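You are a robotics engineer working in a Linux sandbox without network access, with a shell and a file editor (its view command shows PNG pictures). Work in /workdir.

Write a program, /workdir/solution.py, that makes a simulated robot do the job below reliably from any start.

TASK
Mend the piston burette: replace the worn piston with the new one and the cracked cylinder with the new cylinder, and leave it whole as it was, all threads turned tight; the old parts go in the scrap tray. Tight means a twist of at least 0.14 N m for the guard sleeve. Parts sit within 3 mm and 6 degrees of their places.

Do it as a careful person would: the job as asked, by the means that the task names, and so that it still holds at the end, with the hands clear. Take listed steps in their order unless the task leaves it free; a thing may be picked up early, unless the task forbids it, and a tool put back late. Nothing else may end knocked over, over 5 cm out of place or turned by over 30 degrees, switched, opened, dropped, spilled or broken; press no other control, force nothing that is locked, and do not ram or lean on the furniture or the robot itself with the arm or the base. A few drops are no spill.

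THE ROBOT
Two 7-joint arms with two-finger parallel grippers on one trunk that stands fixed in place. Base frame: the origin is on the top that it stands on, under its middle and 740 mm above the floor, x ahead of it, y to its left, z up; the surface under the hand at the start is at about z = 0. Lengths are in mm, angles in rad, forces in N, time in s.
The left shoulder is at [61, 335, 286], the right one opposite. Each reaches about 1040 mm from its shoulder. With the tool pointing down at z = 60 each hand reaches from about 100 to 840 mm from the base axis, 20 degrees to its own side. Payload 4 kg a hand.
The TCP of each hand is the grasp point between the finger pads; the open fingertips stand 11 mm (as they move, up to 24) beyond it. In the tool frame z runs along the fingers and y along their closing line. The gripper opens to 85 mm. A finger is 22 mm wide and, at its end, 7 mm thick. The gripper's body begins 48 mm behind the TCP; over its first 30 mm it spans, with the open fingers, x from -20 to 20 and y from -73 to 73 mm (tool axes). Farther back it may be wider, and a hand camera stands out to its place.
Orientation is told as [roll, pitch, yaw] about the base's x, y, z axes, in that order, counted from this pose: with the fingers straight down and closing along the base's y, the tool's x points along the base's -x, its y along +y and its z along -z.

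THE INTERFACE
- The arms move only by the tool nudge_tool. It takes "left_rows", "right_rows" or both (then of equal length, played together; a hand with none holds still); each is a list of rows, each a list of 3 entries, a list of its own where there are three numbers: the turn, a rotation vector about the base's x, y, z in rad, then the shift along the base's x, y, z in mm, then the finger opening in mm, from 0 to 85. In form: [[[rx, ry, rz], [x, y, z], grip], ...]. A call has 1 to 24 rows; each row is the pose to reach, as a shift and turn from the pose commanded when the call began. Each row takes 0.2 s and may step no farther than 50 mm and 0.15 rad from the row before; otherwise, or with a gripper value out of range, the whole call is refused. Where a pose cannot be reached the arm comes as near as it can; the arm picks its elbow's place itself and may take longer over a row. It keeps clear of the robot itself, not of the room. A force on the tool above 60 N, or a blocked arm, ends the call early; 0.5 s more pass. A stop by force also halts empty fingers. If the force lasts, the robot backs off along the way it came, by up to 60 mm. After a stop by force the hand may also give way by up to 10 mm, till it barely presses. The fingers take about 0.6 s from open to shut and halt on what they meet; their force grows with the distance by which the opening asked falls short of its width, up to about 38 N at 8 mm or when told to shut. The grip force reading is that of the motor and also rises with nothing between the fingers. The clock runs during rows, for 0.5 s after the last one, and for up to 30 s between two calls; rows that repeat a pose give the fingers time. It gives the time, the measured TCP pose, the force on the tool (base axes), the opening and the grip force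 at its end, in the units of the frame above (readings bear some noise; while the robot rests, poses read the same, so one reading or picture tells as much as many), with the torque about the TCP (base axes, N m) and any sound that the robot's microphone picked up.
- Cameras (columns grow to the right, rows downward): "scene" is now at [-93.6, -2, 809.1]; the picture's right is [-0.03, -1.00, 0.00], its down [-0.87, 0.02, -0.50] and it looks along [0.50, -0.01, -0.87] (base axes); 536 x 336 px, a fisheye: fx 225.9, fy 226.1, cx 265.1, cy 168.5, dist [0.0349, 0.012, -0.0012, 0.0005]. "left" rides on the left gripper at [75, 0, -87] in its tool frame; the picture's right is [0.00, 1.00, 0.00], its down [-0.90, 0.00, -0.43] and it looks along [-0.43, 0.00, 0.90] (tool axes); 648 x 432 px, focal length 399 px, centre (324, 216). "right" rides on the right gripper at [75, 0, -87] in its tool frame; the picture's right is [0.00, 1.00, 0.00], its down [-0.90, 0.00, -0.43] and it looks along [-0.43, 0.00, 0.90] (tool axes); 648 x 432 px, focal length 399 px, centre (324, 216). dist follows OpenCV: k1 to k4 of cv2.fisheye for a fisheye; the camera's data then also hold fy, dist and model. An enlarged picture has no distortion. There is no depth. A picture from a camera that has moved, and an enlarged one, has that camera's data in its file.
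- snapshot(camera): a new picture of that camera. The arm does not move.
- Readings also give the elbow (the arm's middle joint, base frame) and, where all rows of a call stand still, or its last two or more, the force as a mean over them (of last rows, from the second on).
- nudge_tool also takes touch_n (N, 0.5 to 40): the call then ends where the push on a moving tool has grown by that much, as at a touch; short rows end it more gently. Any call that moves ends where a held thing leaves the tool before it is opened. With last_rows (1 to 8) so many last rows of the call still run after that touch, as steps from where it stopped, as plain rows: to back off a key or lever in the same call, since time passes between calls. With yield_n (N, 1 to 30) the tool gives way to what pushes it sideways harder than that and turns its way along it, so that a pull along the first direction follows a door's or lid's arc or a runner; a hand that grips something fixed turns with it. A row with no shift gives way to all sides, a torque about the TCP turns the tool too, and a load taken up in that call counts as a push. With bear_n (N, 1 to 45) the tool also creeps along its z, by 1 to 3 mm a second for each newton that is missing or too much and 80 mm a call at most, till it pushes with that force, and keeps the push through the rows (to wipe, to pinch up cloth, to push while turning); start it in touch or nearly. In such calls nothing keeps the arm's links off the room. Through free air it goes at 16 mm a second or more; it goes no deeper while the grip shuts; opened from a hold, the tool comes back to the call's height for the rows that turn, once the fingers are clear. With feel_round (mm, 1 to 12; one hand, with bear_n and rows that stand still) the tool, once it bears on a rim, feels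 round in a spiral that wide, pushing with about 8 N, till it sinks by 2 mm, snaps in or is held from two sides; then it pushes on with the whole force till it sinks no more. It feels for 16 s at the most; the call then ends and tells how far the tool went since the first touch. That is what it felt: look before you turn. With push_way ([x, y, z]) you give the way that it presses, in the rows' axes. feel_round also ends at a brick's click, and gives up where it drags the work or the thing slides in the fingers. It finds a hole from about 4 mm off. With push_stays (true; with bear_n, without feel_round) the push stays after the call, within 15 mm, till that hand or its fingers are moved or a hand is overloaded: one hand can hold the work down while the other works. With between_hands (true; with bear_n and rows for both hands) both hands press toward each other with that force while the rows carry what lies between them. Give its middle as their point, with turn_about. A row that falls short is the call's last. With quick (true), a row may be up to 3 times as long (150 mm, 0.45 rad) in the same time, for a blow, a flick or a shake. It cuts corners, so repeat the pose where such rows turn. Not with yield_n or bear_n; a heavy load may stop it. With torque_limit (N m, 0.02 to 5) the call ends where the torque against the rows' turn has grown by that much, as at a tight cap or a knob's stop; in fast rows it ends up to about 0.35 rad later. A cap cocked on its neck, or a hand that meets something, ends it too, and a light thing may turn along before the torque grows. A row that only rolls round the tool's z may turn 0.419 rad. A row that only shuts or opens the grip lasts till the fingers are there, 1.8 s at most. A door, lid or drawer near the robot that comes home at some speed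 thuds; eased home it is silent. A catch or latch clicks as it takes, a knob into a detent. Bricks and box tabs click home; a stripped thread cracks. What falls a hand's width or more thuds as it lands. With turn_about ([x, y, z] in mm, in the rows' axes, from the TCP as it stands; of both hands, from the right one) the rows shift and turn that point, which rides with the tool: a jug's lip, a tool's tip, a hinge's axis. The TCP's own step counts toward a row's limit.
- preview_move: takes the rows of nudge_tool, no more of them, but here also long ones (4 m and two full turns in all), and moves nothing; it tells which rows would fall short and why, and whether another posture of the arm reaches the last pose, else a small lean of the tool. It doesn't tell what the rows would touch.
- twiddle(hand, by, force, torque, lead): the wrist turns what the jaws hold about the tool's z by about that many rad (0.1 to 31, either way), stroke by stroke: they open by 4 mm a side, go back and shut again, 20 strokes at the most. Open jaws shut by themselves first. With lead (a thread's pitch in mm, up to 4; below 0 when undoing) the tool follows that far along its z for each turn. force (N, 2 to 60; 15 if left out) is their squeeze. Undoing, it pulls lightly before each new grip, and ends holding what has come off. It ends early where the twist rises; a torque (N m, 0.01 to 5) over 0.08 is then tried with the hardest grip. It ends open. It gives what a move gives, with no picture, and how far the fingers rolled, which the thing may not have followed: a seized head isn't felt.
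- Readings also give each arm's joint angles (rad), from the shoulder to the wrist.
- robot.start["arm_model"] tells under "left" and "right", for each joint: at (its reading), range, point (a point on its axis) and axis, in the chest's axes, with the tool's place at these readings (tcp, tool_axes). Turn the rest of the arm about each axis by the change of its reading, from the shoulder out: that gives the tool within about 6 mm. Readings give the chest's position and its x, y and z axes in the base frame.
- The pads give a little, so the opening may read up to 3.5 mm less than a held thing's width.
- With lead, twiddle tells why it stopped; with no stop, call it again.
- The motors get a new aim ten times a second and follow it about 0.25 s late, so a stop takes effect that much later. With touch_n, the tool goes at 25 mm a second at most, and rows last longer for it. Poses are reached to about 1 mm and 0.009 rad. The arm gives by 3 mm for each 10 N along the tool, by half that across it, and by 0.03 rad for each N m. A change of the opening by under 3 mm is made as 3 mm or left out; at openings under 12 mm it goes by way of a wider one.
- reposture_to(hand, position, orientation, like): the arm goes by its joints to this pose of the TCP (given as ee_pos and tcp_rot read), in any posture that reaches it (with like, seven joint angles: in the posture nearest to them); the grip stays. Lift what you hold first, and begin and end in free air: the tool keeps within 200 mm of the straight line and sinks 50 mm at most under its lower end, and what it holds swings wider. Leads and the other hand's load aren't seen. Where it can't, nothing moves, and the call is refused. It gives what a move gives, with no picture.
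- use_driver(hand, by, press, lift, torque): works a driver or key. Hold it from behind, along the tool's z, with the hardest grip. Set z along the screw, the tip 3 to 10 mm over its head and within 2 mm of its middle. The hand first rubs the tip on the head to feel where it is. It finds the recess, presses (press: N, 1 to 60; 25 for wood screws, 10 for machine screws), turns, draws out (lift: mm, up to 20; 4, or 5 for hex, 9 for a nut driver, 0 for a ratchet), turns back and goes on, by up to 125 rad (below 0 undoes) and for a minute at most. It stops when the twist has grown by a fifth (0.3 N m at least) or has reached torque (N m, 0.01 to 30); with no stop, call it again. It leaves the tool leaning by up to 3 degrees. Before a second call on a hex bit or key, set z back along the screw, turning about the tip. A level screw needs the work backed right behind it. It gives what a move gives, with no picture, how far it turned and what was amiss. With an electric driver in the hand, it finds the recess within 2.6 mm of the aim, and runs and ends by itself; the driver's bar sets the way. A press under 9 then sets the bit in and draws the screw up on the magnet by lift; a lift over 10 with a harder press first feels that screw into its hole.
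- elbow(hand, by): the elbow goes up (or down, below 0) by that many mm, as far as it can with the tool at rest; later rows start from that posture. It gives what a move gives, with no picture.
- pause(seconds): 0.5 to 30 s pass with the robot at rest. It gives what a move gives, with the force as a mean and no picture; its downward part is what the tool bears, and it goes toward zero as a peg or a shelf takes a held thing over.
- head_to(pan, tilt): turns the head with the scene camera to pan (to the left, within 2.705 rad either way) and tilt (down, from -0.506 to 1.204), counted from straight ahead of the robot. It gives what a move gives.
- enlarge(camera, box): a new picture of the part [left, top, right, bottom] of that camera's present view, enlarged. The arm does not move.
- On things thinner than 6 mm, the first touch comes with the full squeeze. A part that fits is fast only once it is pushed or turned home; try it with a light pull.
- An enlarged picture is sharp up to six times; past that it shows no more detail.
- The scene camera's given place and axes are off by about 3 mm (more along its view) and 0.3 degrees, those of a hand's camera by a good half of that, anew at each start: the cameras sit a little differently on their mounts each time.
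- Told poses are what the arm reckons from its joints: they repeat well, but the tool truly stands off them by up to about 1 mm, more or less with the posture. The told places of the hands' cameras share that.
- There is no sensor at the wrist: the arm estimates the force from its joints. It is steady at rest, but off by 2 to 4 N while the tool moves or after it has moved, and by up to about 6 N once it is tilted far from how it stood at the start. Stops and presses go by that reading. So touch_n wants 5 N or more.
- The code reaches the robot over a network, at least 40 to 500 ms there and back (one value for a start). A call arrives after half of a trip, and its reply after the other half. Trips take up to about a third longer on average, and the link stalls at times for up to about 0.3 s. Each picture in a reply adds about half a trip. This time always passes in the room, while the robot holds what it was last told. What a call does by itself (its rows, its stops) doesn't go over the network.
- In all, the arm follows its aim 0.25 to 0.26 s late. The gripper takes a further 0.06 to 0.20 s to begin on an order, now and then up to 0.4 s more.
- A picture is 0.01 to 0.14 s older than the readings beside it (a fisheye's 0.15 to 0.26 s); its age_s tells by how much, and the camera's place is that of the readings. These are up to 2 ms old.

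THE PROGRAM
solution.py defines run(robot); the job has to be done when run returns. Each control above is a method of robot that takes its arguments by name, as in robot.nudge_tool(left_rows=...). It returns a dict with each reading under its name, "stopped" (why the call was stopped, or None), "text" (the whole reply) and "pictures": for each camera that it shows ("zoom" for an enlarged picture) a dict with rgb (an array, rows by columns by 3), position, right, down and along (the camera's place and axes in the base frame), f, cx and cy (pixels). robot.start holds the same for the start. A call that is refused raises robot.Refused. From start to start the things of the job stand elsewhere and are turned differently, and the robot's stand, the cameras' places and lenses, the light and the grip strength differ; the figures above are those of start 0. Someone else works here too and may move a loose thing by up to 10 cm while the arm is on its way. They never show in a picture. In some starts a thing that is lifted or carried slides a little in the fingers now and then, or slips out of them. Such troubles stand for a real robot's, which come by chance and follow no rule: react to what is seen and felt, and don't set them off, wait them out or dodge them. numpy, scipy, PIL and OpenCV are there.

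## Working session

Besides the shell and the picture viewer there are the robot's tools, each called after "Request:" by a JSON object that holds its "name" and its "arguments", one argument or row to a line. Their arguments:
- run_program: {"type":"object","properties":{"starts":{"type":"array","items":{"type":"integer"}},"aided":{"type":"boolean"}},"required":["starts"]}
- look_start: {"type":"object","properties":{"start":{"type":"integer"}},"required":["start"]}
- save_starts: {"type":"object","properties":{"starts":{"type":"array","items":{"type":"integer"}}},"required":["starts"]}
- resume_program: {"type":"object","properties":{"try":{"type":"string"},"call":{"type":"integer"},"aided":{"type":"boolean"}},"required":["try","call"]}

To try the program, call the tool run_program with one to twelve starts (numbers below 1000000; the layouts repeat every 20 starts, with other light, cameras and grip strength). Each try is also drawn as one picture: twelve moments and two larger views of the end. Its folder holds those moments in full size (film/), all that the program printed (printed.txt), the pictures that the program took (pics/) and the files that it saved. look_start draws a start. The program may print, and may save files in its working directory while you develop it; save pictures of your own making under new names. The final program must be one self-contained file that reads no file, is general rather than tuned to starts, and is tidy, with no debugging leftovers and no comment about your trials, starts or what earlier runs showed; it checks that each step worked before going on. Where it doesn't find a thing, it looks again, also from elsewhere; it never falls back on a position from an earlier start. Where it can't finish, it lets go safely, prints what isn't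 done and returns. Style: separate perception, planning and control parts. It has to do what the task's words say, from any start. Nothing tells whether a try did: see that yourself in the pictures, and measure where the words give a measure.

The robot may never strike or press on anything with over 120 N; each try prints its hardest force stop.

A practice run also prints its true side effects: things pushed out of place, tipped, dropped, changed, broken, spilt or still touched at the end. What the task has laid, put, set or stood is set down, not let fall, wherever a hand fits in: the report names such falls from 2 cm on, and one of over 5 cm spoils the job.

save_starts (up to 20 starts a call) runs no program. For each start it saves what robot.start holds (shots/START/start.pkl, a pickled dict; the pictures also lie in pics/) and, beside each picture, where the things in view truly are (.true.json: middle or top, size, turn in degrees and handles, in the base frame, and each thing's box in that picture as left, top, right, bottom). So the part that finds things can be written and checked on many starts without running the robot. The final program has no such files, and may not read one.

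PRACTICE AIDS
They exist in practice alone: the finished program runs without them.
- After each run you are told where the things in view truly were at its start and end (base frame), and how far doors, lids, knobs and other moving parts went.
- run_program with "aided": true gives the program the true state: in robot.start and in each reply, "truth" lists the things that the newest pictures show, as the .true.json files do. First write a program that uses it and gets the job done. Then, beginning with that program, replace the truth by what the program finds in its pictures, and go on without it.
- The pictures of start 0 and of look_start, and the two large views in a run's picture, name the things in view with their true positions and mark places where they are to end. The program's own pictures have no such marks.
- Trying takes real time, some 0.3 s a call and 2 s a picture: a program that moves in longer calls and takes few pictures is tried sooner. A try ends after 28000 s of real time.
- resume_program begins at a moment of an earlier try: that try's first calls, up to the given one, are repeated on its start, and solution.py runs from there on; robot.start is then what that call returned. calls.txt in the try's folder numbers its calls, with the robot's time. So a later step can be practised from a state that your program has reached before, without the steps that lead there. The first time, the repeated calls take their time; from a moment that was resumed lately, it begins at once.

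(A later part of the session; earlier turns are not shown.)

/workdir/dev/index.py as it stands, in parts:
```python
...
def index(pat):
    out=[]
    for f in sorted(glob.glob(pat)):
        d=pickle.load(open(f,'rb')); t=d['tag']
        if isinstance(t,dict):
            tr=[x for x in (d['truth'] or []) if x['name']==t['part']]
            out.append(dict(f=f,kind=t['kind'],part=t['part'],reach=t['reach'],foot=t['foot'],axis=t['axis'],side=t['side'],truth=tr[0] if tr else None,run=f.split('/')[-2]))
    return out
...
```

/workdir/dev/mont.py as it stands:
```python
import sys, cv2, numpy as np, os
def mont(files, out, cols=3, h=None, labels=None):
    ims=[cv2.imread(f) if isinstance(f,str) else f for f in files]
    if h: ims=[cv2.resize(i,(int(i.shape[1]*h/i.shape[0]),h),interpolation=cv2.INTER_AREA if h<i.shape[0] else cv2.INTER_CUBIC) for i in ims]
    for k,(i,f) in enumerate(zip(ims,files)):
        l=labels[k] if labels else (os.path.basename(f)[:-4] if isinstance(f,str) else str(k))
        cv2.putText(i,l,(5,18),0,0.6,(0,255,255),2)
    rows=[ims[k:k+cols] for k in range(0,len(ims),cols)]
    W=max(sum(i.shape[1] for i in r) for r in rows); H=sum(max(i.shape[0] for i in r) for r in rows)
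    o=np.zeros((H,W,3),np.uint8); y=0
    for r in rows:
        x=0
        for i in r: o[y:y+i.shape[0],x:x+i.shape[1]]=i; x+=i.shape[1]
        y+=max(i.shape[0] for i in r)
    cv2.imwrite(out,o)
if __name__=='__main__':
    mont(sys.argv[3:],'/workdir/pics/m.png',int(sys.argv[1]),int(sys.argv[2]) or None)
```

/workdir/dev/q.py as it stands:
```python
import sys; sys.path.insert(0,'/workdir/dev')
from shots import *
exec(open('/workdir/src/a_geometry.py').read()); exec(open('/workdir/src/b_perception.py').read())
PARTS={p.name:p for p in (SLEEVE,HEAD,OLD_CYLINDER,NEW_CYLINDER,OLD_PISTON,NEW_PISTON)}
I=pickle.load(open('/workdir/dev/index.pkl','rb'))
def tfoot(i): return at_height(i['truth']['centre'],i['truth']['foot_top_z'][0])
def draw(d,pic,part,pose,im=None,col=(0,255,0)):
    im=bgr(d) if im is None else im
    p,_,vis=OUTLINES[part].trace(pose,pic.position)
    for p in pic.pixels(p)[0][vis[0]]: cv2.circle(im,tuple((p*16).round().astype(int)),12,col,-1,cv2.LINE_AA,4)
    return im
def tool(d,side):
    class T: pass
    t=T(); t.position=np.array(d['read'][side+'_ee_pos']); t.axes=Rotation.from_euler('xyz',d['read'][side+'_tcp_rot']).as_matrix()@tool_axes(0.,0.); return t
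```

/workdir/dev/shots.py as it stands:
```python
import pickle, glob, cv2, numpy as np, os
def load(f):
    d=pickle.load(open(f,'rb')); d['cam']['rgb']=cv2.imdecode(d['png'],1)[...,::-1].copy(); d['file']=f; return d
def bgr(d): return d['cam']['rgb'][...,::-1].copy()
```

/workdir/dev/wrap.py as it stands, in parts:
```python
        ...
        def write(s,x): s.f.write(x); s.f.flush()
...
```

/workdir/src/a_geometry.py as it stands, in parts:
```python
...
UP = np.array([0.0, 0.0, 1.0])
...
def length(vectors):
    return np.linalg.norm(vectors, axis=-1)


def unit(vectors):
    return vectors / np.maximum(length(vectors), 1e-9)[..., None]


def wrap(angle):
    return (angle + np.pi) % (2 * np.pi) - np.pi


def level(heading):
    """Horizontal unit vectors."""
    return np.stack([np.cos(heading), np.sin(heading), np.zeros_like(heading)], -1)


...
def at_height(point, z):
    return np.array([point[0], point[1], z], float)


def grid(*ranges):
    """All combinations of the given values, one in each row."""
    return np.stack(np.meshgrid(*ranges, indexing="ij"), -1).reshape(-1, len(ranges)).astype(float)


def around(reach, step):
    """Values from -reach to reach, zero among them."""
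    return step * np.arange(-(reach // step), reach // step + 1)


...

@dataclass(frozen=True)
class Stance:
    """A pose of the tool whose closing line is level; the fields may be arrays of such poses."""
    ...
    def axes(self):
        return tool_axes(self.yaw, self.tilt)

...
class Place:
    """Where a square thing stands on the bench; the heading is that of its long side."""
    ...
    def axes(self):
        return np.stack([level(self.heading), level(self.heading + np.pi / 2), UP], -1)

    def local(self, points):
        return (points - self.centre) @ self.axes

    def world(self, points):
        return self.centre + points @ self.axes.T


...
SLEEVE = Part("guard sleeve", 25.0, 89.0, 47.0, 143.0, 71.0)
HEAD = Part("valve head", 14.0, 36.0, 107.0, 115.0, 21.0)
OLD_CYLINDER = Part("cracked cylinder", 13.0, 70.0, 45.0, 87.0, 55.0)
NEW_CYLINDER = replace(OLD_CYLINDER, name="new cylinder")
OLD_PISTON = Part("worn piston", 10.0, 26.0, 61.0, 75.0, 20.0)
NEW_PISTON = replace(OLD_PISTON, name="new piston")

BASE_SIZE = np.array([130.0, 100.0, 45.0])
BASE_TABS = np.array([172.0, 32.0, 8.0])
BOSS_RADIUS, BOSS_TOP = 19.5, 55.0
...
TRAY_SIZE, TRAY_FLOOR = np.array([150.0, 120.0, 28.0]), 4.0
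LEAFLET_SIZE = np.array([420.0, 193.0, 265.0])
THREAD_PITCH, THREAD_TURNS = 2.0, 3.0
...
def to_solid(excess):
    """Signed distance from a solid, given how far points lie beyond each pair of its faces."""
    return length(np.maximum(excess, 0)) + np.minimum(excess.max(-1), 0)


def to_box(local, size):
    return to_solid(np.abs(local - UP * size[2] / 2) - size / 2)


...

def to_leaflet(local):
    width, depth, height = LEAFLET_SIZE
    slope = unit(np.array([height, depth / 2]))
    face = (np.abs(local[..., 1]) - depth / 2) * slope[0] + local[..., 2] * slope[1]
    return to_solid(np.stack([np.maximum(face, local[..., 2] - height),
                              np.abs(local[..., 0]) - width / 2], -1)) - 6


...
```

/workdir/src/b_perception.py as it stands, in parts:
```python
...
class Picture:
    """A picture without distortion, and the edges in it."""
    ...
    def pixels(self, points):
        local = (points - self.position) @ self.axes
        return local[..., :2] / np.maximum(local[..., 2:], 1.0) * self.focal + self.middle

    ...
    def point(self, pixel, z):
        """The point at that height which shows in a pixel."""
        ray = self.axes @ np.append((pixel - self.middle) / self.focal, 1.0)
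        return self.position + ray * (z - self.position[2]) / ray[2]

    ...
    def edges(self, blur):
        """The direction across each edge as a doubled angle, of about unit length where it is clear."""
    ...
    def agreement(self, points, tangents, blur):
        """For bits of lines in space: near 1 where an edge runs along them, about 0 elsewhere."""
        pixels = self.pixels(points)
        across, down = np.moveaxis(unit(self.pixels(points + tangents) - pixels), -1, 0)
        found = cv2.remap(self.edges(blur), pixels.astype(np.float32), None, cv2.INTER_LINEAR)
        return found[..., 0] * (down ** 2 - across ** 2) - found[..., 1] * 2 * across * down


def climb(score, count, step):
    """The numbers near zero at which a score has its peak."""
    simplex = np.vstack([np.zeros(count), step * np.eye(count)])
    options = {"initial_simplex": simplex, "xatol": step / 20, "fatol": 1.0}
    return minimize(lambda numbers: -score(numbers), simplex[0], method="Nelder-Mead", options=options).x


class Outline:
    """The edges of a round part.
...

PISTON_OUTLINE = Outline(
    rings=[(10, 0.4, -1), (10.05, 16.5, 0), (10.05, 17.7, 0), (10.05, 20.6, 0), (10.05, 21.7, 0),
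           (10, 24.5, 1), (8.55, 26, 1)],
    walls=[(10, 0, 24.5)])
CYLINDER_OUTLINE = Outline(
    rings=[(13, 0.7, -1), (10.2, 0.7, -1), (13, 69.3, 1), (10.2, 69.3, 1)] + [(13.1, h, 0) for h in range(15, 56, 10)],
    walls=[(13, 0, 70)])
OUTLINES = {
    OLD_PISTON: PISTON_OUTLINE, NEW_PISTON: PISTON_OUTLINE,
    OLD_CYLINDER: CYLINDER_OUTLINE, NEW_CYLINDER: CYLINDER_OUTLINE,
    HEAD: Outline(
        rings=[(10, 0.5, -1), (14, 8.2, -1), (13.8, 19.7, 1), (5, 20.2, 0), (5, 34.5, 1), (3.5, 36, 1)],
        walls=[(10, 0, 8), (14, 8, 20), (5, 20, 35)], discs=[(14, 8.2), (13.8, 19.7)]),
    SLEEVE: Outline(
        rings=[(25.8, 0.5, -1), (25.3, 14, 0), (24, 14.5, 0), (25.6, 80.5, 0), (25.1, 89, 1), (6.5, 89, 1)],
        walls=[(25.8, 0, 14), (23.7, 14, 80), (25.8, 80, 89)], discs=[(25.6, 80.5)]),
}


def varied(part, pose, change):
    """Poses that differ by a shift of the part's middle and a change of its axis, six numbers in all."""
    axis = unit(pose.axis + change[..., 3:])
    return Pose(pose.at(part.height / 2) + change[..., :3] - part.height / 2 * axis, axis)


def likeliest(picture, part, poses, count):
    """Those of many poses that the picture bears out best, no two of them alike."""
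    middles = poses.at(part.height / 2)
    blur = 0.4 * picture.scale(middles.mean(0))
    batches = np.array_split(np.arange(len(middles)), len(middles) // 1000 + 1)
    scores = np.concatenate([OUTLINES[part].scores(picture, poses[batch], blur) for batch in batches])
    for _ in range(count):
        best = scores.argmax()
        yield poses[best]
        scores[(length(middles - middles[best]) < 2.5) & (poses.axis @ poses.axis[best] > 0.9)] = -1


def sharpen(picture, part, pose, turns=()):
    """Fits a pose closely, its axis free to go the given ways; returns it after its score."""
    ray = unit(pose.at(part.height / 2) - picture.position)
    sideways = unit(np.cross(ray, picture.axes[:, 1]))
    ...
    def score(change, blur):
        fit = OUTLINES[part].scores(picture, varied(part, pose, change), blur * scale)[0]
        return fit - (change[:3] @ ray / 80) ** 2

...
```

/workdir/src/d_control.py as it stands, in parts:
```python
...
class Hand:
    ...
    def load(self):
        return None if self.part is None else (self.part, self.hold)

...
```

```bash
cd /workdir; python3 - <<'E'
s=open('src/b_perception.py').read()
i=s.index('PISTON_OUTLINE = '); j=s.index('def varied(')
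s=s[:i]+'''PISTON_OUTLINE = Outline(
    rings=[(9.9, 0.5, -1), (9.9, 16.5, 0), (9.9, 17.6, 0), (9.9, 20.5, 0), (9.9, 21.6, 0),
           (9.9, 24.4, 1), (8.45, 25.8, 1)],
    walls=[(9.9, 0, 24.5)])
CYLINDER_OUTLINE = Outline(
    rings=[(13, 0.7, -1), (10.2, 0.7, -1), (13, 69.3, 1), (10.2, 69.3, 1)]
    + [(13.05, height, 0) for height in (15, 25, 35, 45, 55)],
    walls=[(12.95, 0, 70)])
OUTLINES = {
    OLD_PISTON: PISTON_OUTLINE, NEW_PISTON: PISTON_OUTLINE,
    OLD_CYLINDER: CYLINDER_OUTLINE, NEW_CYLINDER: CYLINDER_OUTLINE,
    HEAD: Outline(
        rings=[(10, 0.7, -1), (13.8, 8.4, -1), (13.6, 19.7, 1), (4.95, 20.2, 0), (4.95, 34.3, 1), (3.45, 35.8, 1)],
        walls=[(10, 0, 8), (13.85, 8, 20), (4.95, 20, 35)], discs=[(13.8, 8.4), (13.6, 19.7)]),
    SLEEVE: Outline(
        rings=[(25.55, 1.4, -1), (25.05, 14.7, 0), (23.75, 15.2, 0), (25.35, 80.6, 0), (24.85, 89, 1), (6.45, 89, 1)],
        walls=[(25.55, 0, 14), (23.45, 14, 80), (25.55, 80, 89)], discs=[(25.35, 80.6)]),
}


def polygon(corners, count=24):
    """Points and tangents along a closed line."""
    corners = np.array(corners, float)
    sides = np.roll(corners, -1, axis=0) - corners
    shares = (np.arange(count)[:, None, None] + 0.5) / count
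    return np.stack(np.broadcast_arrays(corners + shares * sides, unit(sides))).reshape(2, -1, 3)


def top_face(size):
    return polygon(np.array([[1, 1, 2], [-1, 1, 2], [-1, -1, 2], [1, -1, 2]]) * size / 2)


TRAY_LINES = top_face(TRAY_SIZE)
LEAFLET_LINES = polygon(np.array([[1, 0, 2], [-1, 0, 2], [-1, -1, 0], [1, -1, 0]]) * LEAFLET_SIZE / 2)
BURETTE_LINES = np.hstack([top_face(BASE_SIZE), polygon(
    SLEEVE.radius * level(np.arange(32) * np.pi / 16) + (SLEEVE.seat + SLEEVE.height) * UP, count=1)])


def blobs(values, size, count):
    """The pixels at which patches of about that size stand out most."""
    values = cv2.GaussianBlur(values, (0, 0), size) - cv2.GaussianBlur(values, (0, 0), 2 * size)
    rows, columns = np.nonzero(values == ndimage.maximum_filter(values, 3 * size))
    return np.c_[columns, rows][np.argsort(-values[rows, columns])[:count]]


def best_place(picture, lines, guesses, reach):
    """Fits a figure of lines that stands within reach of one of the guesses; returns it after its score."""
    def scores(places, blur):
        turns = Rotation.from_rotvec(np.outer(places[:, 2] / size, UP)).as_matrix()
        points, tangents = lines[:, None] @ turns.transpose(0, 2, 1)
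        return picture.agreement(points + places[:, None] * [1, 1, 0], tangents, blur).mean(-1)

    size, step, fits = np.abs(lines[0][:, 0]).max(), reach / 9, []
    headings = np.arange(0, 2 * np.pi * size, 2 * step)
    for guess in guesses:
        places = grid(guess[0] + around(reach, step), guess[1] + around(reach, step), headings)
        rough = np.concatenate([scores(batch, step / 3) for batch in np.array_split(places, 30)])
        for place in places[np.argsort(-rough)[:4]]:
            for blur in (step / 3, 0.5):
                place = place + climb(lambda change: scores((place + change)[None], blur)[0], 3, step / 2)
            fits.append((scores(place[None], 0.5)[0], Place(at_height(place, 0), wrap(place[2] / size))))
    return max(fits, key=lambda fit: fit[0])


def find_furniture(picture):
    """The burette, the scrap tray and the leaflet in a view of the whole bench, each after its score."""
    red, green, blue = np.moveaxis(picture.shades, -1, 0)
    signs = {"burette": (BURETTE_LINES, -green, 5, 12, SLEEVE.seat + SLEEVE.height, 27),
             "tray": (TRAY_LINES, red - np.maximum(green, blue), 12, 2, TRAY_SIZE[2], 27),
             "leaflet": (LEAFLET_LINES, length(picture.edges(0)), 25, 3, LEAFLET_SIZE[2] / 2, 110)}
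    return {name: best_place(picture, lines, [picture.point(pixel, z) for pixel in blobs(values, size, count)], reach)
            for name, (lines, values, size, count, z, reach) in signs.items()}


'''+s[j:]
open('src/b_perception.py','w').write(s)
E
cd dev; cat > q2.py <<'E'
from q import *
import json,time
from mont import mont
from multiprocessing import Pool
cv2.setNumThreads(1)
L=json.load(open('/workdir/dev/layouts.json'))
F=[f'{r}/shot0009.pkl' for r in sorted(glob.glob('/workdir/runs/019_*')+glob.glob('/workdir/runs/020_*'))]+[sorted(glob.glob(r+'/shot*.pkl'))[0] for r in sorted(glob.glob('/workdir/runs/02[234]_*'))]
def one(f):
    d=load(f); pic=Picture(d['cam']); t=time.time(); R=find_furniture(pic); T=L[str(int(f.split('start')[1].split('/')[0])%20)]
    line=f[14:25]+' %.1fs'%(time.time()-t); im=bgr(d)
    for k,n,lines in (('burette','guard sleeve',BURETTE_LINES),('tray','scrap tray',TRAY_LINES),('leaflet','burette leaflet',LEAFLET_LINES)):
        s,p=R[k]; t=T.get(n,dict(p=[800,-32,0],yaw=0))
        line+=' | %.2f %5.0f %5.0f %4.0f'%(s,*(p.centre-t['p'])[:2],np.degrees(wrap(2*(p.heading-np.radians(t['yaw'])))/2))
        for u in pic.pixels(p.world(lines[0])): cv2.circle(im,tuple(u.round().astype(int)),1,(0,255,0),-1)
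    return line,im
if __name__=='__main__':
    with Pool(2) as P: R=P.map(one,F)
    for l,_ in R: print(l)
    mont([R[k][1] for k in (0,4,10,19,25,35)],'/workdir/pics/m.png',3)
E
OMP_NUM_THREADS=1 python3 q2.py
```

```text
019_start20 7.8s | 0.63     2     6  -78 | 1.04     1     7    0 | 0.52  -410   229    9
019_start21 7.6s | 0.63   584   625   90 | 1.09    -3     7    0 | 0.57  -649   191   -2
019_start22 6.3s | 0.71    -1     2  -80 | 1.06    -1     7    0 | 0.69    46    18    1
019_start23 6.7s | 0.74    -6     2   79 | 0.99    -4     5    0 | 0.51  -367    89    9
019_start24 6.2s | 0.71   226    12   -0 | 1.14     2    -2   -0 | 0.42  -464  -455   88
019_start25 6.5s | 0.75     4    -1   78 | 1.07     4     2   -0 | 0.55  -292   -72  -22
019_start26 8.1s | 0.75     3    -2   78 | 1.11     1     0   -1 | 0.53  -419   244   -4
019_start27 7.3s | 0.51   219   -60  -10 | 1.07     1     7    0 | 0.60  -519    96   29
019_start28 6.0s | 0.75     2     2   79 | 1.05    -2     3   -0 | 0.58  -429  -233  -10
019_start29 7.0s | 0.62    12     7  -88 | 1.04     0     1   -0 | 0.56  -348   107   -8
020_start30 6.7s | 0.73    -0     2   80 | 1.12     4     1    1 | 0.52   101    55  -13
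020_start31 7.6s | 0.74    -9     0   79 | 1.06    -7     2    0 | 0.48  -481  -279   -9
020_start32 6.6s | 0.63     4    -7   77 | 1.02    -1    -0   -0 | 0.57  -448  -215   -8
020_start33 6.4s | 0.70     2    -3    0 | 1.08     4    -0    0 | 0.48   101   128  -20
020_start34 7.3s | 0.42   -41    10   15 | 1.01    -2     5    0 | 0.59    80   323   -3
020_start35 6.7s | 0.57   590  -615  -87 | 0.98     3    -0   -0 | 0.44    80   330  -13
020_start36 6.9s | 0.62   583  -601  -90 | 0.99     3     7   -0 | 0.53  -182   -15    1
020_start37 8.2s | 0.73     2     4   79 | 1.10     3     7   -0 | 0.52  -416  -126   -8
020_start38 7.0s | 0.64     6    -4   79 | 1.04     7    -1    0 | 0.55    52   319  -11
020_start39 6.8s | 0.70   223    13   -1 | 1.12    -2     5   -1 | 0.98   204   100   -2
022_start20 7.0s | 0.85    -3  -233    0 | 1.02     2     6    0 | 0.55  -409   231    9
023_start21 7.1s | 0.80   -11  -232    0 | 1.08    -3     7   -0 | 0.52  -649   191   -2
023_start22 6.9s | 0.69     0     3  -79 | 1.05    -0     7   -0 | 0.70    44    18    2
023_start23 6.7s | 0.75   -10  -236    0 | 0.99    -5     5    0 | 0.51  -369    93   10
023_start24 6.6s | 0.68   212    13   -0 | 1.15     1    -1   -0 | 0.42  -465  -454   88
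023_start25 6.3s | 0.75     3    -1   78 | 1.08     3     2   -0 | 0.55  -292   -73  -22
023_start26 6.3s | 0.76     4    -2   78 | 1.11     1     0   -1 | 0.54  -469  -159    1
023_start27 6.6s | 0.87    -3  -233   -0 | 1.07     1     7    0 | 0.62  -520    96   29
023_start28 6.4s | 0.76    -8  -239    0 | 1.05    -2     3   -0 | 0.53  -429  -232  -11
024_start24 6.5s | 0.56   182    15  -89 | 1.14     1    -0   -0 | 0.42  -464  -454   87
024_start25 8.4s | 0.77     4    -1   78 | 1.08     3     2   -1 | 0.56  -291   -73  -22
024_start29 6.7s | 0.61    12     6  -89 | 1.05     1     1   -0 | 0.58  -404    71    8
024_start30 7.5s | 0.74    -0     2   80 | 1.13     4     1    1 | 0.52   100    55  -14
024_start31 6.5s | 0.74    -9     0   79 | 1.07    -7     2   -0 | 0.75    -2     3    1
024_start32 6.7s | 0.65     4    -7   76 | 1.01    -1    -1   -0 | 0.51    54   218  -12
024_start33 6.7s | 0.72     3    -2    2 | 1.09     3    -0    0 | 0.50   101   129  -20
024_start34 6.8s | 0.80    -8  -234    1 | 1.01    -2     5   -0 | 0.58  -510   225   26
024_start35 7.3s | 0.54     2     2   -2 | 0.99     4    -1    0 | 0.48  -664   262   -7
024_start36 7.5s | 0.52   296   176  -82 | 0.99     2     7   -1 | 0.54  -183   -15    1
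024_start37 6.3s | 0.75     3     4   79 | 1.11     2     7   -0 | 0.54  -398  -333  -19
024_start38 6.5s | 0.83     0  -240    0 | 1.04     6    -1   -0 | 0.56  -552   198   14
```

View /workdir/pics/m.png

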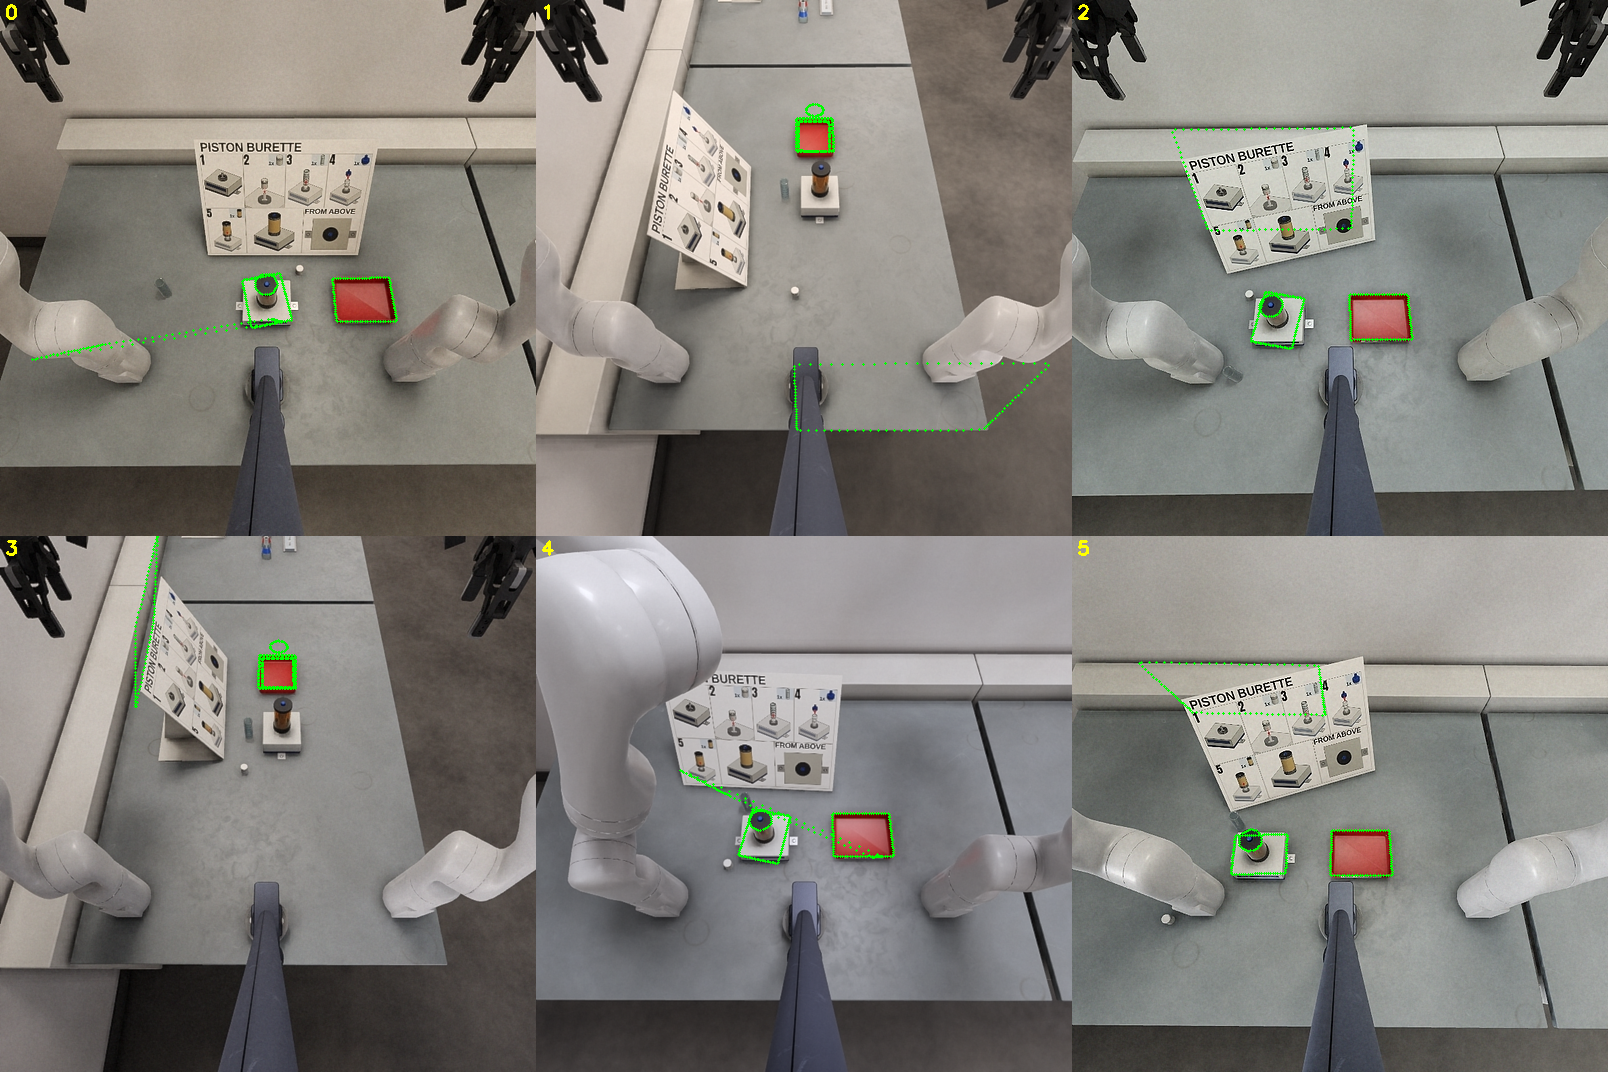

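```bash
cd /workdir/dev; cat > q3.py <<'E'
from q import *
import json
from mont import mont
L=json.load(open('/workdir/dev/layouts.json'))
ims=[]
for s in (22,24,39):
    f=glob.glob(f'/workdir/runs/0[12][90]_start{s}/shot0009.pkl')[0]
    d=load(f); pic=Picture(d['cam']); T=L[str(s%20)]; im=cv2.resize(bgr(d),None,fx=3,fy=3,interpolation=cv2.INTER_CUBIC); us=[]
    for n,lines in (('guard sleeve',BURETTE_LINES),('burette leaflet',LEAFLET_LINES)):
        t=T[n]; p=Place(at_height(t['p'],0),np.radians(t['yaw']))
        for u in pic.pixels(p.world(lines[0])): cv2.circle(im,tuple((3*u+1).round().astype(int)),2,(0,255,0),-1); us.append(3*u)
    c=(np.min(us,0)+np.max(us,0))/2
    ims.append(cv2.getRectSubPix(im,(660,760),tuple(c)))
mont(ims,'/workdir/pics/m.png',3)
E
python3 q3.py; cat ../shots/2/pics/*scene.true.json | head -c 1500
```

```text
{"time_s": 0.0, "things": [{"name": "new cylinder", "centre": [208.0, 219.0, 35.0], "size": [26.0, 26.0, 70.0], "yaw": -1.0, "tilt": 0, "foot_top_z": [0.0, 70.0], "box": [174, 178, 187, 190]}, {"name": "guard sleeve", "centre": [158.0, 50.0, 92.0], "size": [50.0, 50.0, 89.0], "yaw": -90.0, "tilt": 0, "foot_top_z": [47.0, 136.0], "box": [215, 168, 234, 192]}, {"name": "scrap", "top": [168.0, -200.0, 4.0], "size": [144.0, 114.0], "yaw": -90.0}, {"name": "burette leaflet", "centre": [465.0, -87.0, 133.0], "size": [420.0, 193.0, 265.0], "yaw": -71.0, "tilt": 0, "foot_top_z": [0.0, 265.0], "box": [174, 40, 299, 156]}, {"name": "scrap tray", "centre": [168.0, -200.0, 14.0], "size": [150.0, 120.0, 28.0], "yaw": -90.0, "tilt": 0, "foot_top_z": [0.0, 28.0], "box": [270, 148, 317, 188]}]}
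```

View /workdir/pics/m.png

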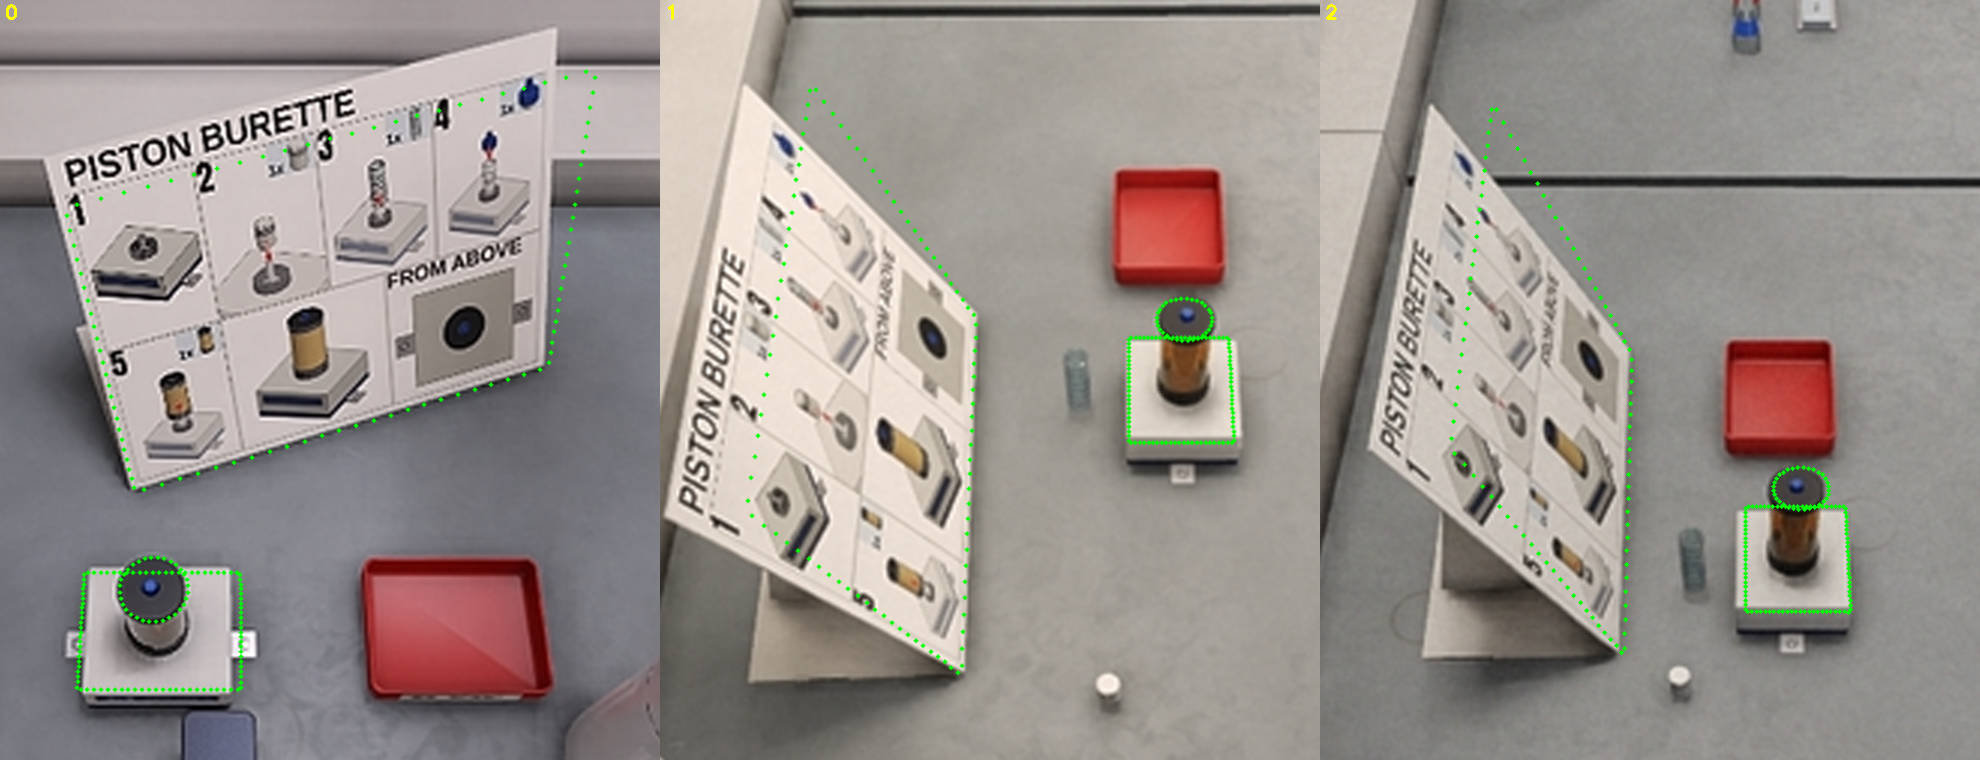

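```bash
cd /workdir/dev; cat > q4.py <<'E'
from q import *
import json
from mont import mont
L=json.load(open('/workdir/dev/layouts.json'))
# ortho views of the base from hand pictures, at z=45 and z=3
def ortho(pic,place,z,half,s=3):
    g=np.arange(-half,half,1/s); X,Y=np.meshgrid(g,-g)
    u=pic.pixels(place.world(np.stack([X,Y,X*0+z],-1))).astype(np.float32)
    im=cv2.remap(pic.shades[...,::-1],u,None,cv2.INTER_LINEAR).astype(np.uint8).copy()
    for v in range(-100,101,10):
        k=int((v+half)*s); cv2.line(im,(k,int(half*s)-4),(k,int(half*s)+4),(0,255,0)); cv2.line(im,(int(half*s)-4,k),(int(half*s)+4,k),(0,255,0))
    return im
ims=[]
for run,part in (('023_start21','worn piston'),('024_start31','worn piston'),('024_start29','worn piston')):
    i=[i for i in I if i['run']==run and i['part']==part and i['reach']==110][0]; d=load(i['f']); pic=Picture(d['cam'])
    t=L[str(int(run[-2:])%20)]['guard sleeve']; P=Place(at_height(t['p'],0),np.radians(t['yaw']))
    ims+=[ortho(pic,P,45,100),ortho(pic,P,3,100)]
mont(ims[::2]+ims[1::2],'/workdir/pics/m.png',3)
# leaflet top edge
F=[f'{r}/shot0009.pkl' for r in sorted(glob.glob('/workdir/runs/019_*')+glob.glob('/workdir/runs/020_*'))]
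Y=np.arange(0,110,3.); Z=np.arange(245,285,4.); S=np.zeros((len(Y),len(Z)))
for f in F:
    pic=Picture(load(f)['cam']); t=L[str(int(f.split('start')[1].split('/')[0])%20)]['burette leaflet']; P=Place(at_height(t['p'],0),np.radians(t['yaw']))
    for a,y in enumerate(Y):
        for b,z in enumerate(Z):
            p,tg=polygon([[210,y,z],[-210,y,z],[-210,-96.5,0],[210,-96.5,0]])
            S[a,b]+=pic.agreement(P.world(p)[None],(tg@P.axes.T)[None],0.5).mean()/len(F)
a,b=np.unravel_index(S.argmax(),S.shape); print(Y[a],Z[b],S.max()); print(np.c_[Y,S].round(2)[20:])
E
python3 q4.py
```

```text
60.0 265.0 0.8662879923678553
[[ 60.     0.63   0.68   0.76   0.84   0.86   0.87   0.84   0.8    0.79
    0.77]
 [ 63.     0.65   0.72   0.8    0.85   0.85   0.85   0.81   0.79   0.79
    0.77]
 [ 66.     0.68   0.76   0.82   0.83   0.85   0.82   0.79   0.79   0.78
    0.76]
 [ 69.     0.72   0.79   0.82   0.83   0.82   0.78   0.78   0.78   0.76
    0.76]
 [ 72.     0.75   0.8    0.81   0.81   0.78   0.76   0.76   0.76   0.75
    0.75]
 [ 75.     0.77   0.79   0.81   0.79   0.75   0.75   0.75   0.74   0.74
    0.74]
 [ 78.     0.77   0.79   0.79   0.75   0.74   0.74   0.73   0.73   0.73
    0.73]
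 [ 81.     0.77   0.78   0.75   0.73   0.73   0.72   0.72   0.72   0.72
    0.72]
 [ 84.     0.76   0.75   0.72   0.71   0.72   0.71   0.71   0.71   0.71
    0.7 ]
 [ 87.     0.75   0.72   0.7    0.7    0.7    0.7    0.7    0.7    0.7
    0.7 ]
 [ 90.     0.72   0.69   0.69   0.69   0.68   0.69   0.69   0.69   0.69
    0.69]
 [ 93.     0.69   0.68   0.68   0.67   0.67   0.68   0.68   0.68   0.68
    0.68]
 [ 96.     0.67   0.67   0.67   0.67   0.67   0.67   0.67   0.67   0.67
    0.67]
 [ 99.     0.66   0.66   0.66   0.66   0.66   0.66   0.66   0.66   0.66
    0.65]
 [102.     0.65   0.65   0.65   0.65   0.65   0.65   0.65   0.65   0.65
    0.64]
 [105.     0.64   0.64   0.64   0.64   0.65   0.64   0.64   0.64   0.63
    0.63]
 [108.     0.62   0.63   0.63   0.64   0.63   0.63   0.63   0.63   0.62
    0.61]]
```

View /workdir/pics/m.png

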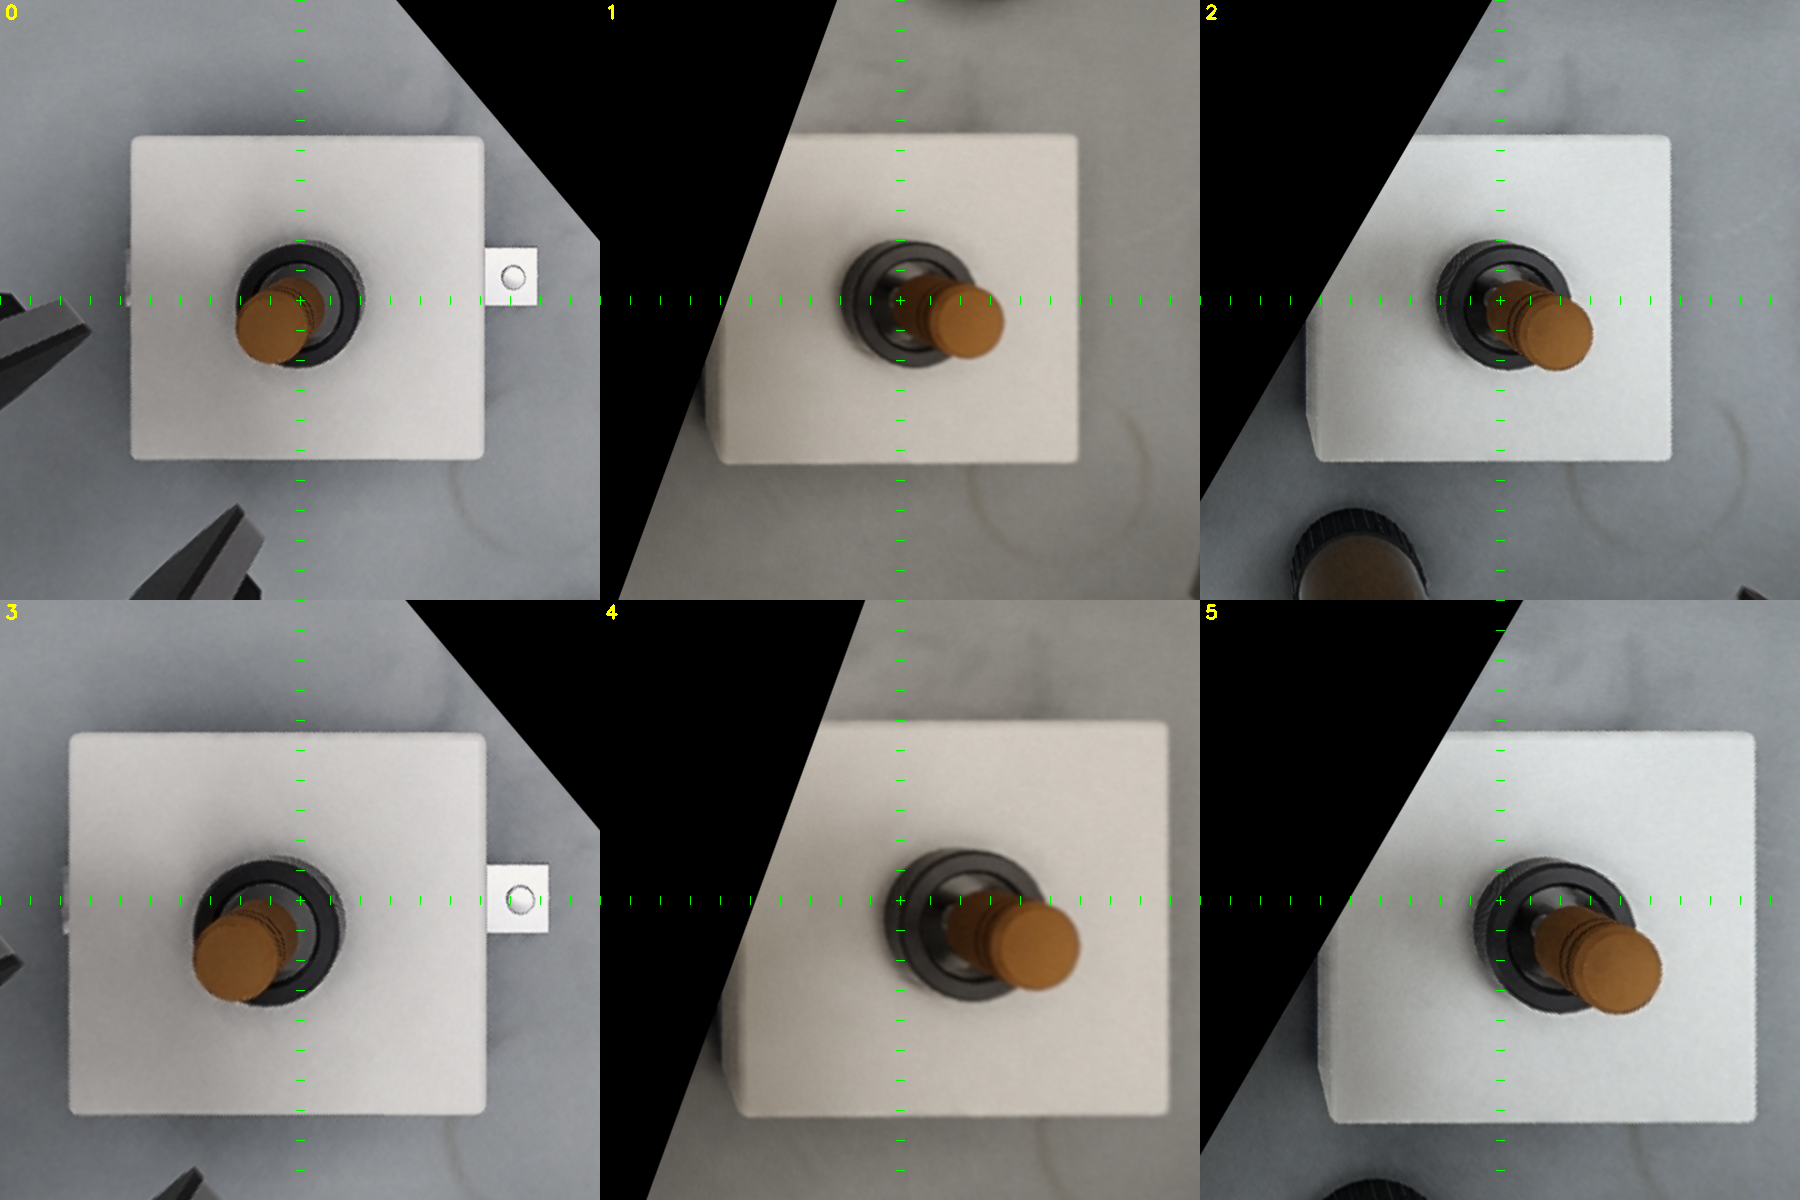

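```bash
cd /workdir; python3 - <<'E'
a=open('src/a_geometry.py').read()
a=a.replace('BASE_SIZE = np.array([130.0, 100.0, 45.0])','BASE_SIZE = np.array([120.0, 110.0, 40.0])').replace('BASE_TABS = np.array([172.0, 32.0, 8.0])','BASE_TABS = np.array([168.0, 24.0, 7.0])')
a=a.replace('LEAFLET_SIZE = np.array([420.0, 193.0, 265.0])','LEAFLET_SIZE, LEAFLET_LEAN = np.array([420.0, 193.0, 265.0]), 0.59')
i=a.index('def to_leaflet'); j=a.index('@dataclass\nclass Scene')
a=a[:i]+'''def to_leaflet(local):
    """The leaflet leans back from its front edge; the room behind it counts as solid."""
    front = (local[..., 2] * LEAFLET_LEAN - local[..., 1] - LEAFLET_SIZE[1] / 2) / np.hypot(1, LEAFLET_LEAN)
    return np.maximum(to_box(local, LEAFLET_SIZE), front) - 8


'''+a[j:]
open('src/a_geometry.py','w').write(a)
s=open('src/b_perception.py').read()
i=s.index('def polygon('); j=s.index('def varied(')
s=s[:i]+'''def patch(width, depth, step, margin):
    """Points on and round a rectangle about the origin, and how far each lies within it."""
    points = grid(around(width / 2 + margin, step), around(depth / 2 + margin, step), [0])
    return points, -to_solid(np.abs(points[:, :2]) - [width / 2, depth / 2])


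def tray_pattern():
    """Points on and round the tray, and how red each should be."""
    points, within = patch(*TRAY_SIZE[:2], 6, 18)
    return points + TRAY_SIZE[2] * UP, np.tanh(within / 3)


def burette_pattern():
    """Points on and round the whole burette, and how light each should be."""
    points, within = patch(*BASE_SIZE[:2], 5, 12)
    near_edge = within < 14
    lid = grid(around(16, 4), around(16, 4), [SLEEVE.seat + SLEEVE.height])
    tabs = grid([-79, -72, 72, 79], [-7, 0, 7], [3])
    return (np.vstack([points[near_edge] + BASE_SIZE[2] * UP, lid, tabs]),
            np.r_[np.clip(within[near_edge] / 5 + 0.5, 0, 1), np.full(len(lid), -1.0), np.ones(len(tabs))])


def leaflet_pattern():
    """Points on and round the leaflet's face, and how much like printed paper each should be."""
    slope = np.array([0, LEAFLET_LEAN, 1]) * LEAFLET_SIZE[2]
    points, within = patch(LEAFLET_SIZE[0], length(slope), 15, 35)
    points = points[:, :1] * [1, 0, 0] + (points[:, 1:2] / length(slope) + 0.5) * slope
    return points - [0, LEAFLET_SIZE[1] / 2, 0], np.tanh(within / 8)


def blobs(values, size, count):
    """The pixels at which patches of about that size stand out most."""
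    values = cv2.GaussianBlur(values, (0, 0), size) - cv2.GaussianBlur(values, (0, 0), 2 * size)
    rows, columns = np.nonzero(values == ndimage.maximum_filter(values, 3 * size))
    return np.c_[columns, rows][np.argsort(-values[rows, columns])[:count]]


def best_place(picture, values, pattern, guesses, reach):
    """Fits a pattern that stands within reach of one of the guesses; returns it after its score."""
    def scores(places):
        turns = Rotation.from_rotvec(np.outer(places[:, 2] / size, UP)).as_matrix()
        pixels = picture.pixels(points @ turns.transpose(0, 2, 1) + places[:, None] * [1, 1, 0])
        found = cv2.remap(values, pixels.astype(np.float32), None, cv2.INTER_LINEAR, None, cv2.BORDER_REPLICATE)
        return unit(found - found.mean(-1, keepdims=True)) @ unit(expected - expected.mean())

    (points, expected), fits = pattern, []
    size, step = points[:, 0].max(), reach / 4
    for x, y, _ in guesses:
        places = grid(x + around(reach, step), y + around(reach, step), np.arange(0, 2 * np.pi * size, 2 * step))
        rough = np.concatenate([scores(batch) for batch in np.array_split(places, 12)])
        for place in places[np.argsort(-rough)[:8]]:
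            place = place + climb(lambda change: scores((place + change)[None])[0], 3, step / 2)
            fits.append((scores(place[None])[0], Place(at_height(place, 0), wrap(place[2] / size))))
    return max(fits, key=lambda fit: fit[0])


def find_furniture(picture):
    """The burette, the scrap tray and the leaflet in a view of the whole bench, each after its score."""
    def guesses(values, size, count, z):
        return [picture.point(pixel, z) for pixel in blobs(values, size, count)]

    red, light, blue = (np.ascontiguousarray(channel) for channel in np.moveaxis(picture.shades, -1, 0))
    redness = red - np.maximum(light, blue)
    paper = ndimage.grey_closing(light, 7)
    ink = cv2.GaussianBlur((paper - light) * (paper > np.percentile(light, 75)), (0, 0), 5)
    lids = guesses(-light, 5, 12, SLEEVE.seat + SLEEVE.height)
    return (best_place(picture, light, burette_pattern(), lids, 12),
            best_place(picture, redness, tray_pattern(), guesses(redness, 12, 2, TRAY_SIZE[2]), 20),
            best_place(picture, paper + 2 * ink, leaflet_pattern(), guesses(ink, 30, 1, LEAFLET_SIZE[2] / 2), 90))


'''+s[j:]
open('src/b_perception.py','w').write(s)
s=open('dev/q2.py').read()
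s=s.replace("(('burette','guard sleeve',BURETTE_LINES),('tray','scrap tray',TRAY_LINES),('leaflet','burette leaflet',LEAFLET_LINES))","((0,'guard sleeve',burette_pattern()),(1,'scrap tray',tray_pattern()),(2,'burette leaflet',leaflet_pattern()))")
s=s.replace("p.world(lines[0])","p.world(lines[0][lines[1]>0.1])").replace("wrap(2*(p.heading-np.radians(t['yaw'])))/2","wrap((2-k//2)*(p.heading-np.radians(t['yaw'])))/(2-k//2)").replace(",1,(0,255,0)",",0,(0,255,0)")
open('dev/q2.py','w').write(s)
E
cd dev; OMP_NUM_THREADS=1 python3 q2.py
```

```text
019_start20 3.8s | 0.81   852   700  -56 | 0.96     2     7    0 | 0.55    35     6   10
019_start21 3.8s | 0.82   760  -685   57 | 0.95    -4     8    0 | 0.57   141    86  178
019_start22 3.9s | 0.80   879   626  -57 | 0.97     0     6   -0 | 0.67     3     4   -3
019_start23 3.8s | 0.82   825  -766   59 | 0.95    -4     5    0 | 0.69     3     3    1
019_start24 4.0s | 0.81   521   737   33 | 0.90    -3    -2    0 | 0.81    11    -1    1
019_start25 4.0s | 0.81   870   593  -57 | 0.94     3     1    0 | 0.63    44     2   11
019_start26 3.9s | 0.81   858   583  -57 | 0.95     1    -0   -0 | 0.55    46   -11   16
019_start27 4.0s | 0.81   859   699  -57 | 0.94     1     7    0 | 0.64    10     8    2
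019_start28 4.1s | 0.81   810  -795   57 | 0.92    -2     3    0 | 0.67    11    11   -0
019_start29 4.0s | 0.82   576   578   -0 | 0.96     0     1    0 | 0.59    58     4   16
020_start30 4.4s | 0.82   928  -844   57 | 0.94     4     1    1 | 0.64     6    12   -0
020_start31 3.9s | 0.81   840  -830   57 | 0.96    -7     1    0 | 0.70    -7     1    0
020_start32 3.8s | 0.82   576   572   -1 | 0.97    -1    -0   -0 | 0.68     2    -6   -1
020_start33 3.7s | 0.82   898  -891   57 | 0.96     4    -1    0 | 0.67     7    -0   -0
020_start34 3.8s | 0.81   848  -680   57 | 0.94    -3     4    0 | 0.69     7     5    1
020_start35 3.8s | 0.83   588  -680   -1 | 0.96     3     0    1 | 0.68     7    -1   -2
020_start36 3.7s | 0.82   575  -660   -2 | 0.97     2     7    0 | 0.58   139    46 -176
020_start37 3.7s | 0.80   851  -819   57 | 0.95     3     6    0 | 0.63    14    -3    3
020_start38 3.8s | 0.81   873  -694   57 | 0.95     6    -2    0 | 0.64     7    11   -2
020_start39 3.8s | 0.81   519   742   33 | 0.92    -8     4    0 | 0.90     6     2   -1
022_start20 3.8s | 0.75  -191  -545  -82 | 0.96     1     7    0 | 0.59    19     7    3
023_start21 3.7s | 0.74  -289  -547  -87 | 0.95    -4     7    0 | 0.58   141    86  178
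023_start22 3.8s | 0.72     7     2   -0 | 0.97     1     6   -0 | 0.66     4     5   -2
023_start23 3.6s | 0.76    -2     3   -0 | 0.95    -4     5   -0 | 0.70     1     2   -1
023_start24 3.3s | 0.75  -561   582  -14 | 0.90    -4    -1    0 | 0.81    12     1    1
023_start25 3.8s | 0.74     8     0    0 | 0.94     3     1    0 | 0.61    33    -5   18
023_start26 3.7s | 0.74   116   535   90 | 0.94     1    -0   -1 | 0.57   120   -33  177
023_start27 3.6s | 0.74  -205  -545  -82 | 0.95     1     7    0 | 0.64     8     8    2
023_start28 3.9s | 0.78    84   547   -5 | 0.92    -2     3   -0 | 0.67     7     1   -3
024_start24 3.7s | 0.76  -557   582  -14 | 0.91    -4    -2   -0 | 0.81    13     0    1
024_start25 3.6s | 0.75     6     1    0 | 0.94     4     1   -0 | 0.61    34    -4   18
024_start29 4.2s | 0.73     5    -2   -0 | 0.96     0     1   -0 | 0.59    60     3   17
024_start30 3.9s | 0.76     6     3    0 | 0.94     3     1    1 | 0.63     6    16   -2
024_start31 4.2s | 0.76    -6     1   -0 | 0.96    -7     1   -0 | 0.68     2    -8    3
024_start32 4.1s | 0.74     3    -5   -0 | 0.97    -1    -1   -0 | 0.68     9    -4    0
024_start33 4.1s | 0.73     7     1    0 | 0.97     3    -0   -0 | 0.67     7     0   -0
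024_start34 3.7s | 0.71  -192  -548  -81 | 0.95    -4     4    0 | 0.66     7     5    1
024_start35 4.0s | 0.74  -272  -552  -81 | 0.96     3     0    0 | 0.57   130    56  178
024_start36 4.3s | 0.71  -303  -541  -89 | 0.97     2     7   -0 | 0.66    16     6    0
024_start37 4.1s | 0.74     5     4    0 | 0.95     3     6    0 | 0.65    10     9    2
024_start38 4.2s | 0.75     6    -3    0 | 0.95     6    -2    1 | 0.63    10     7   -1
```

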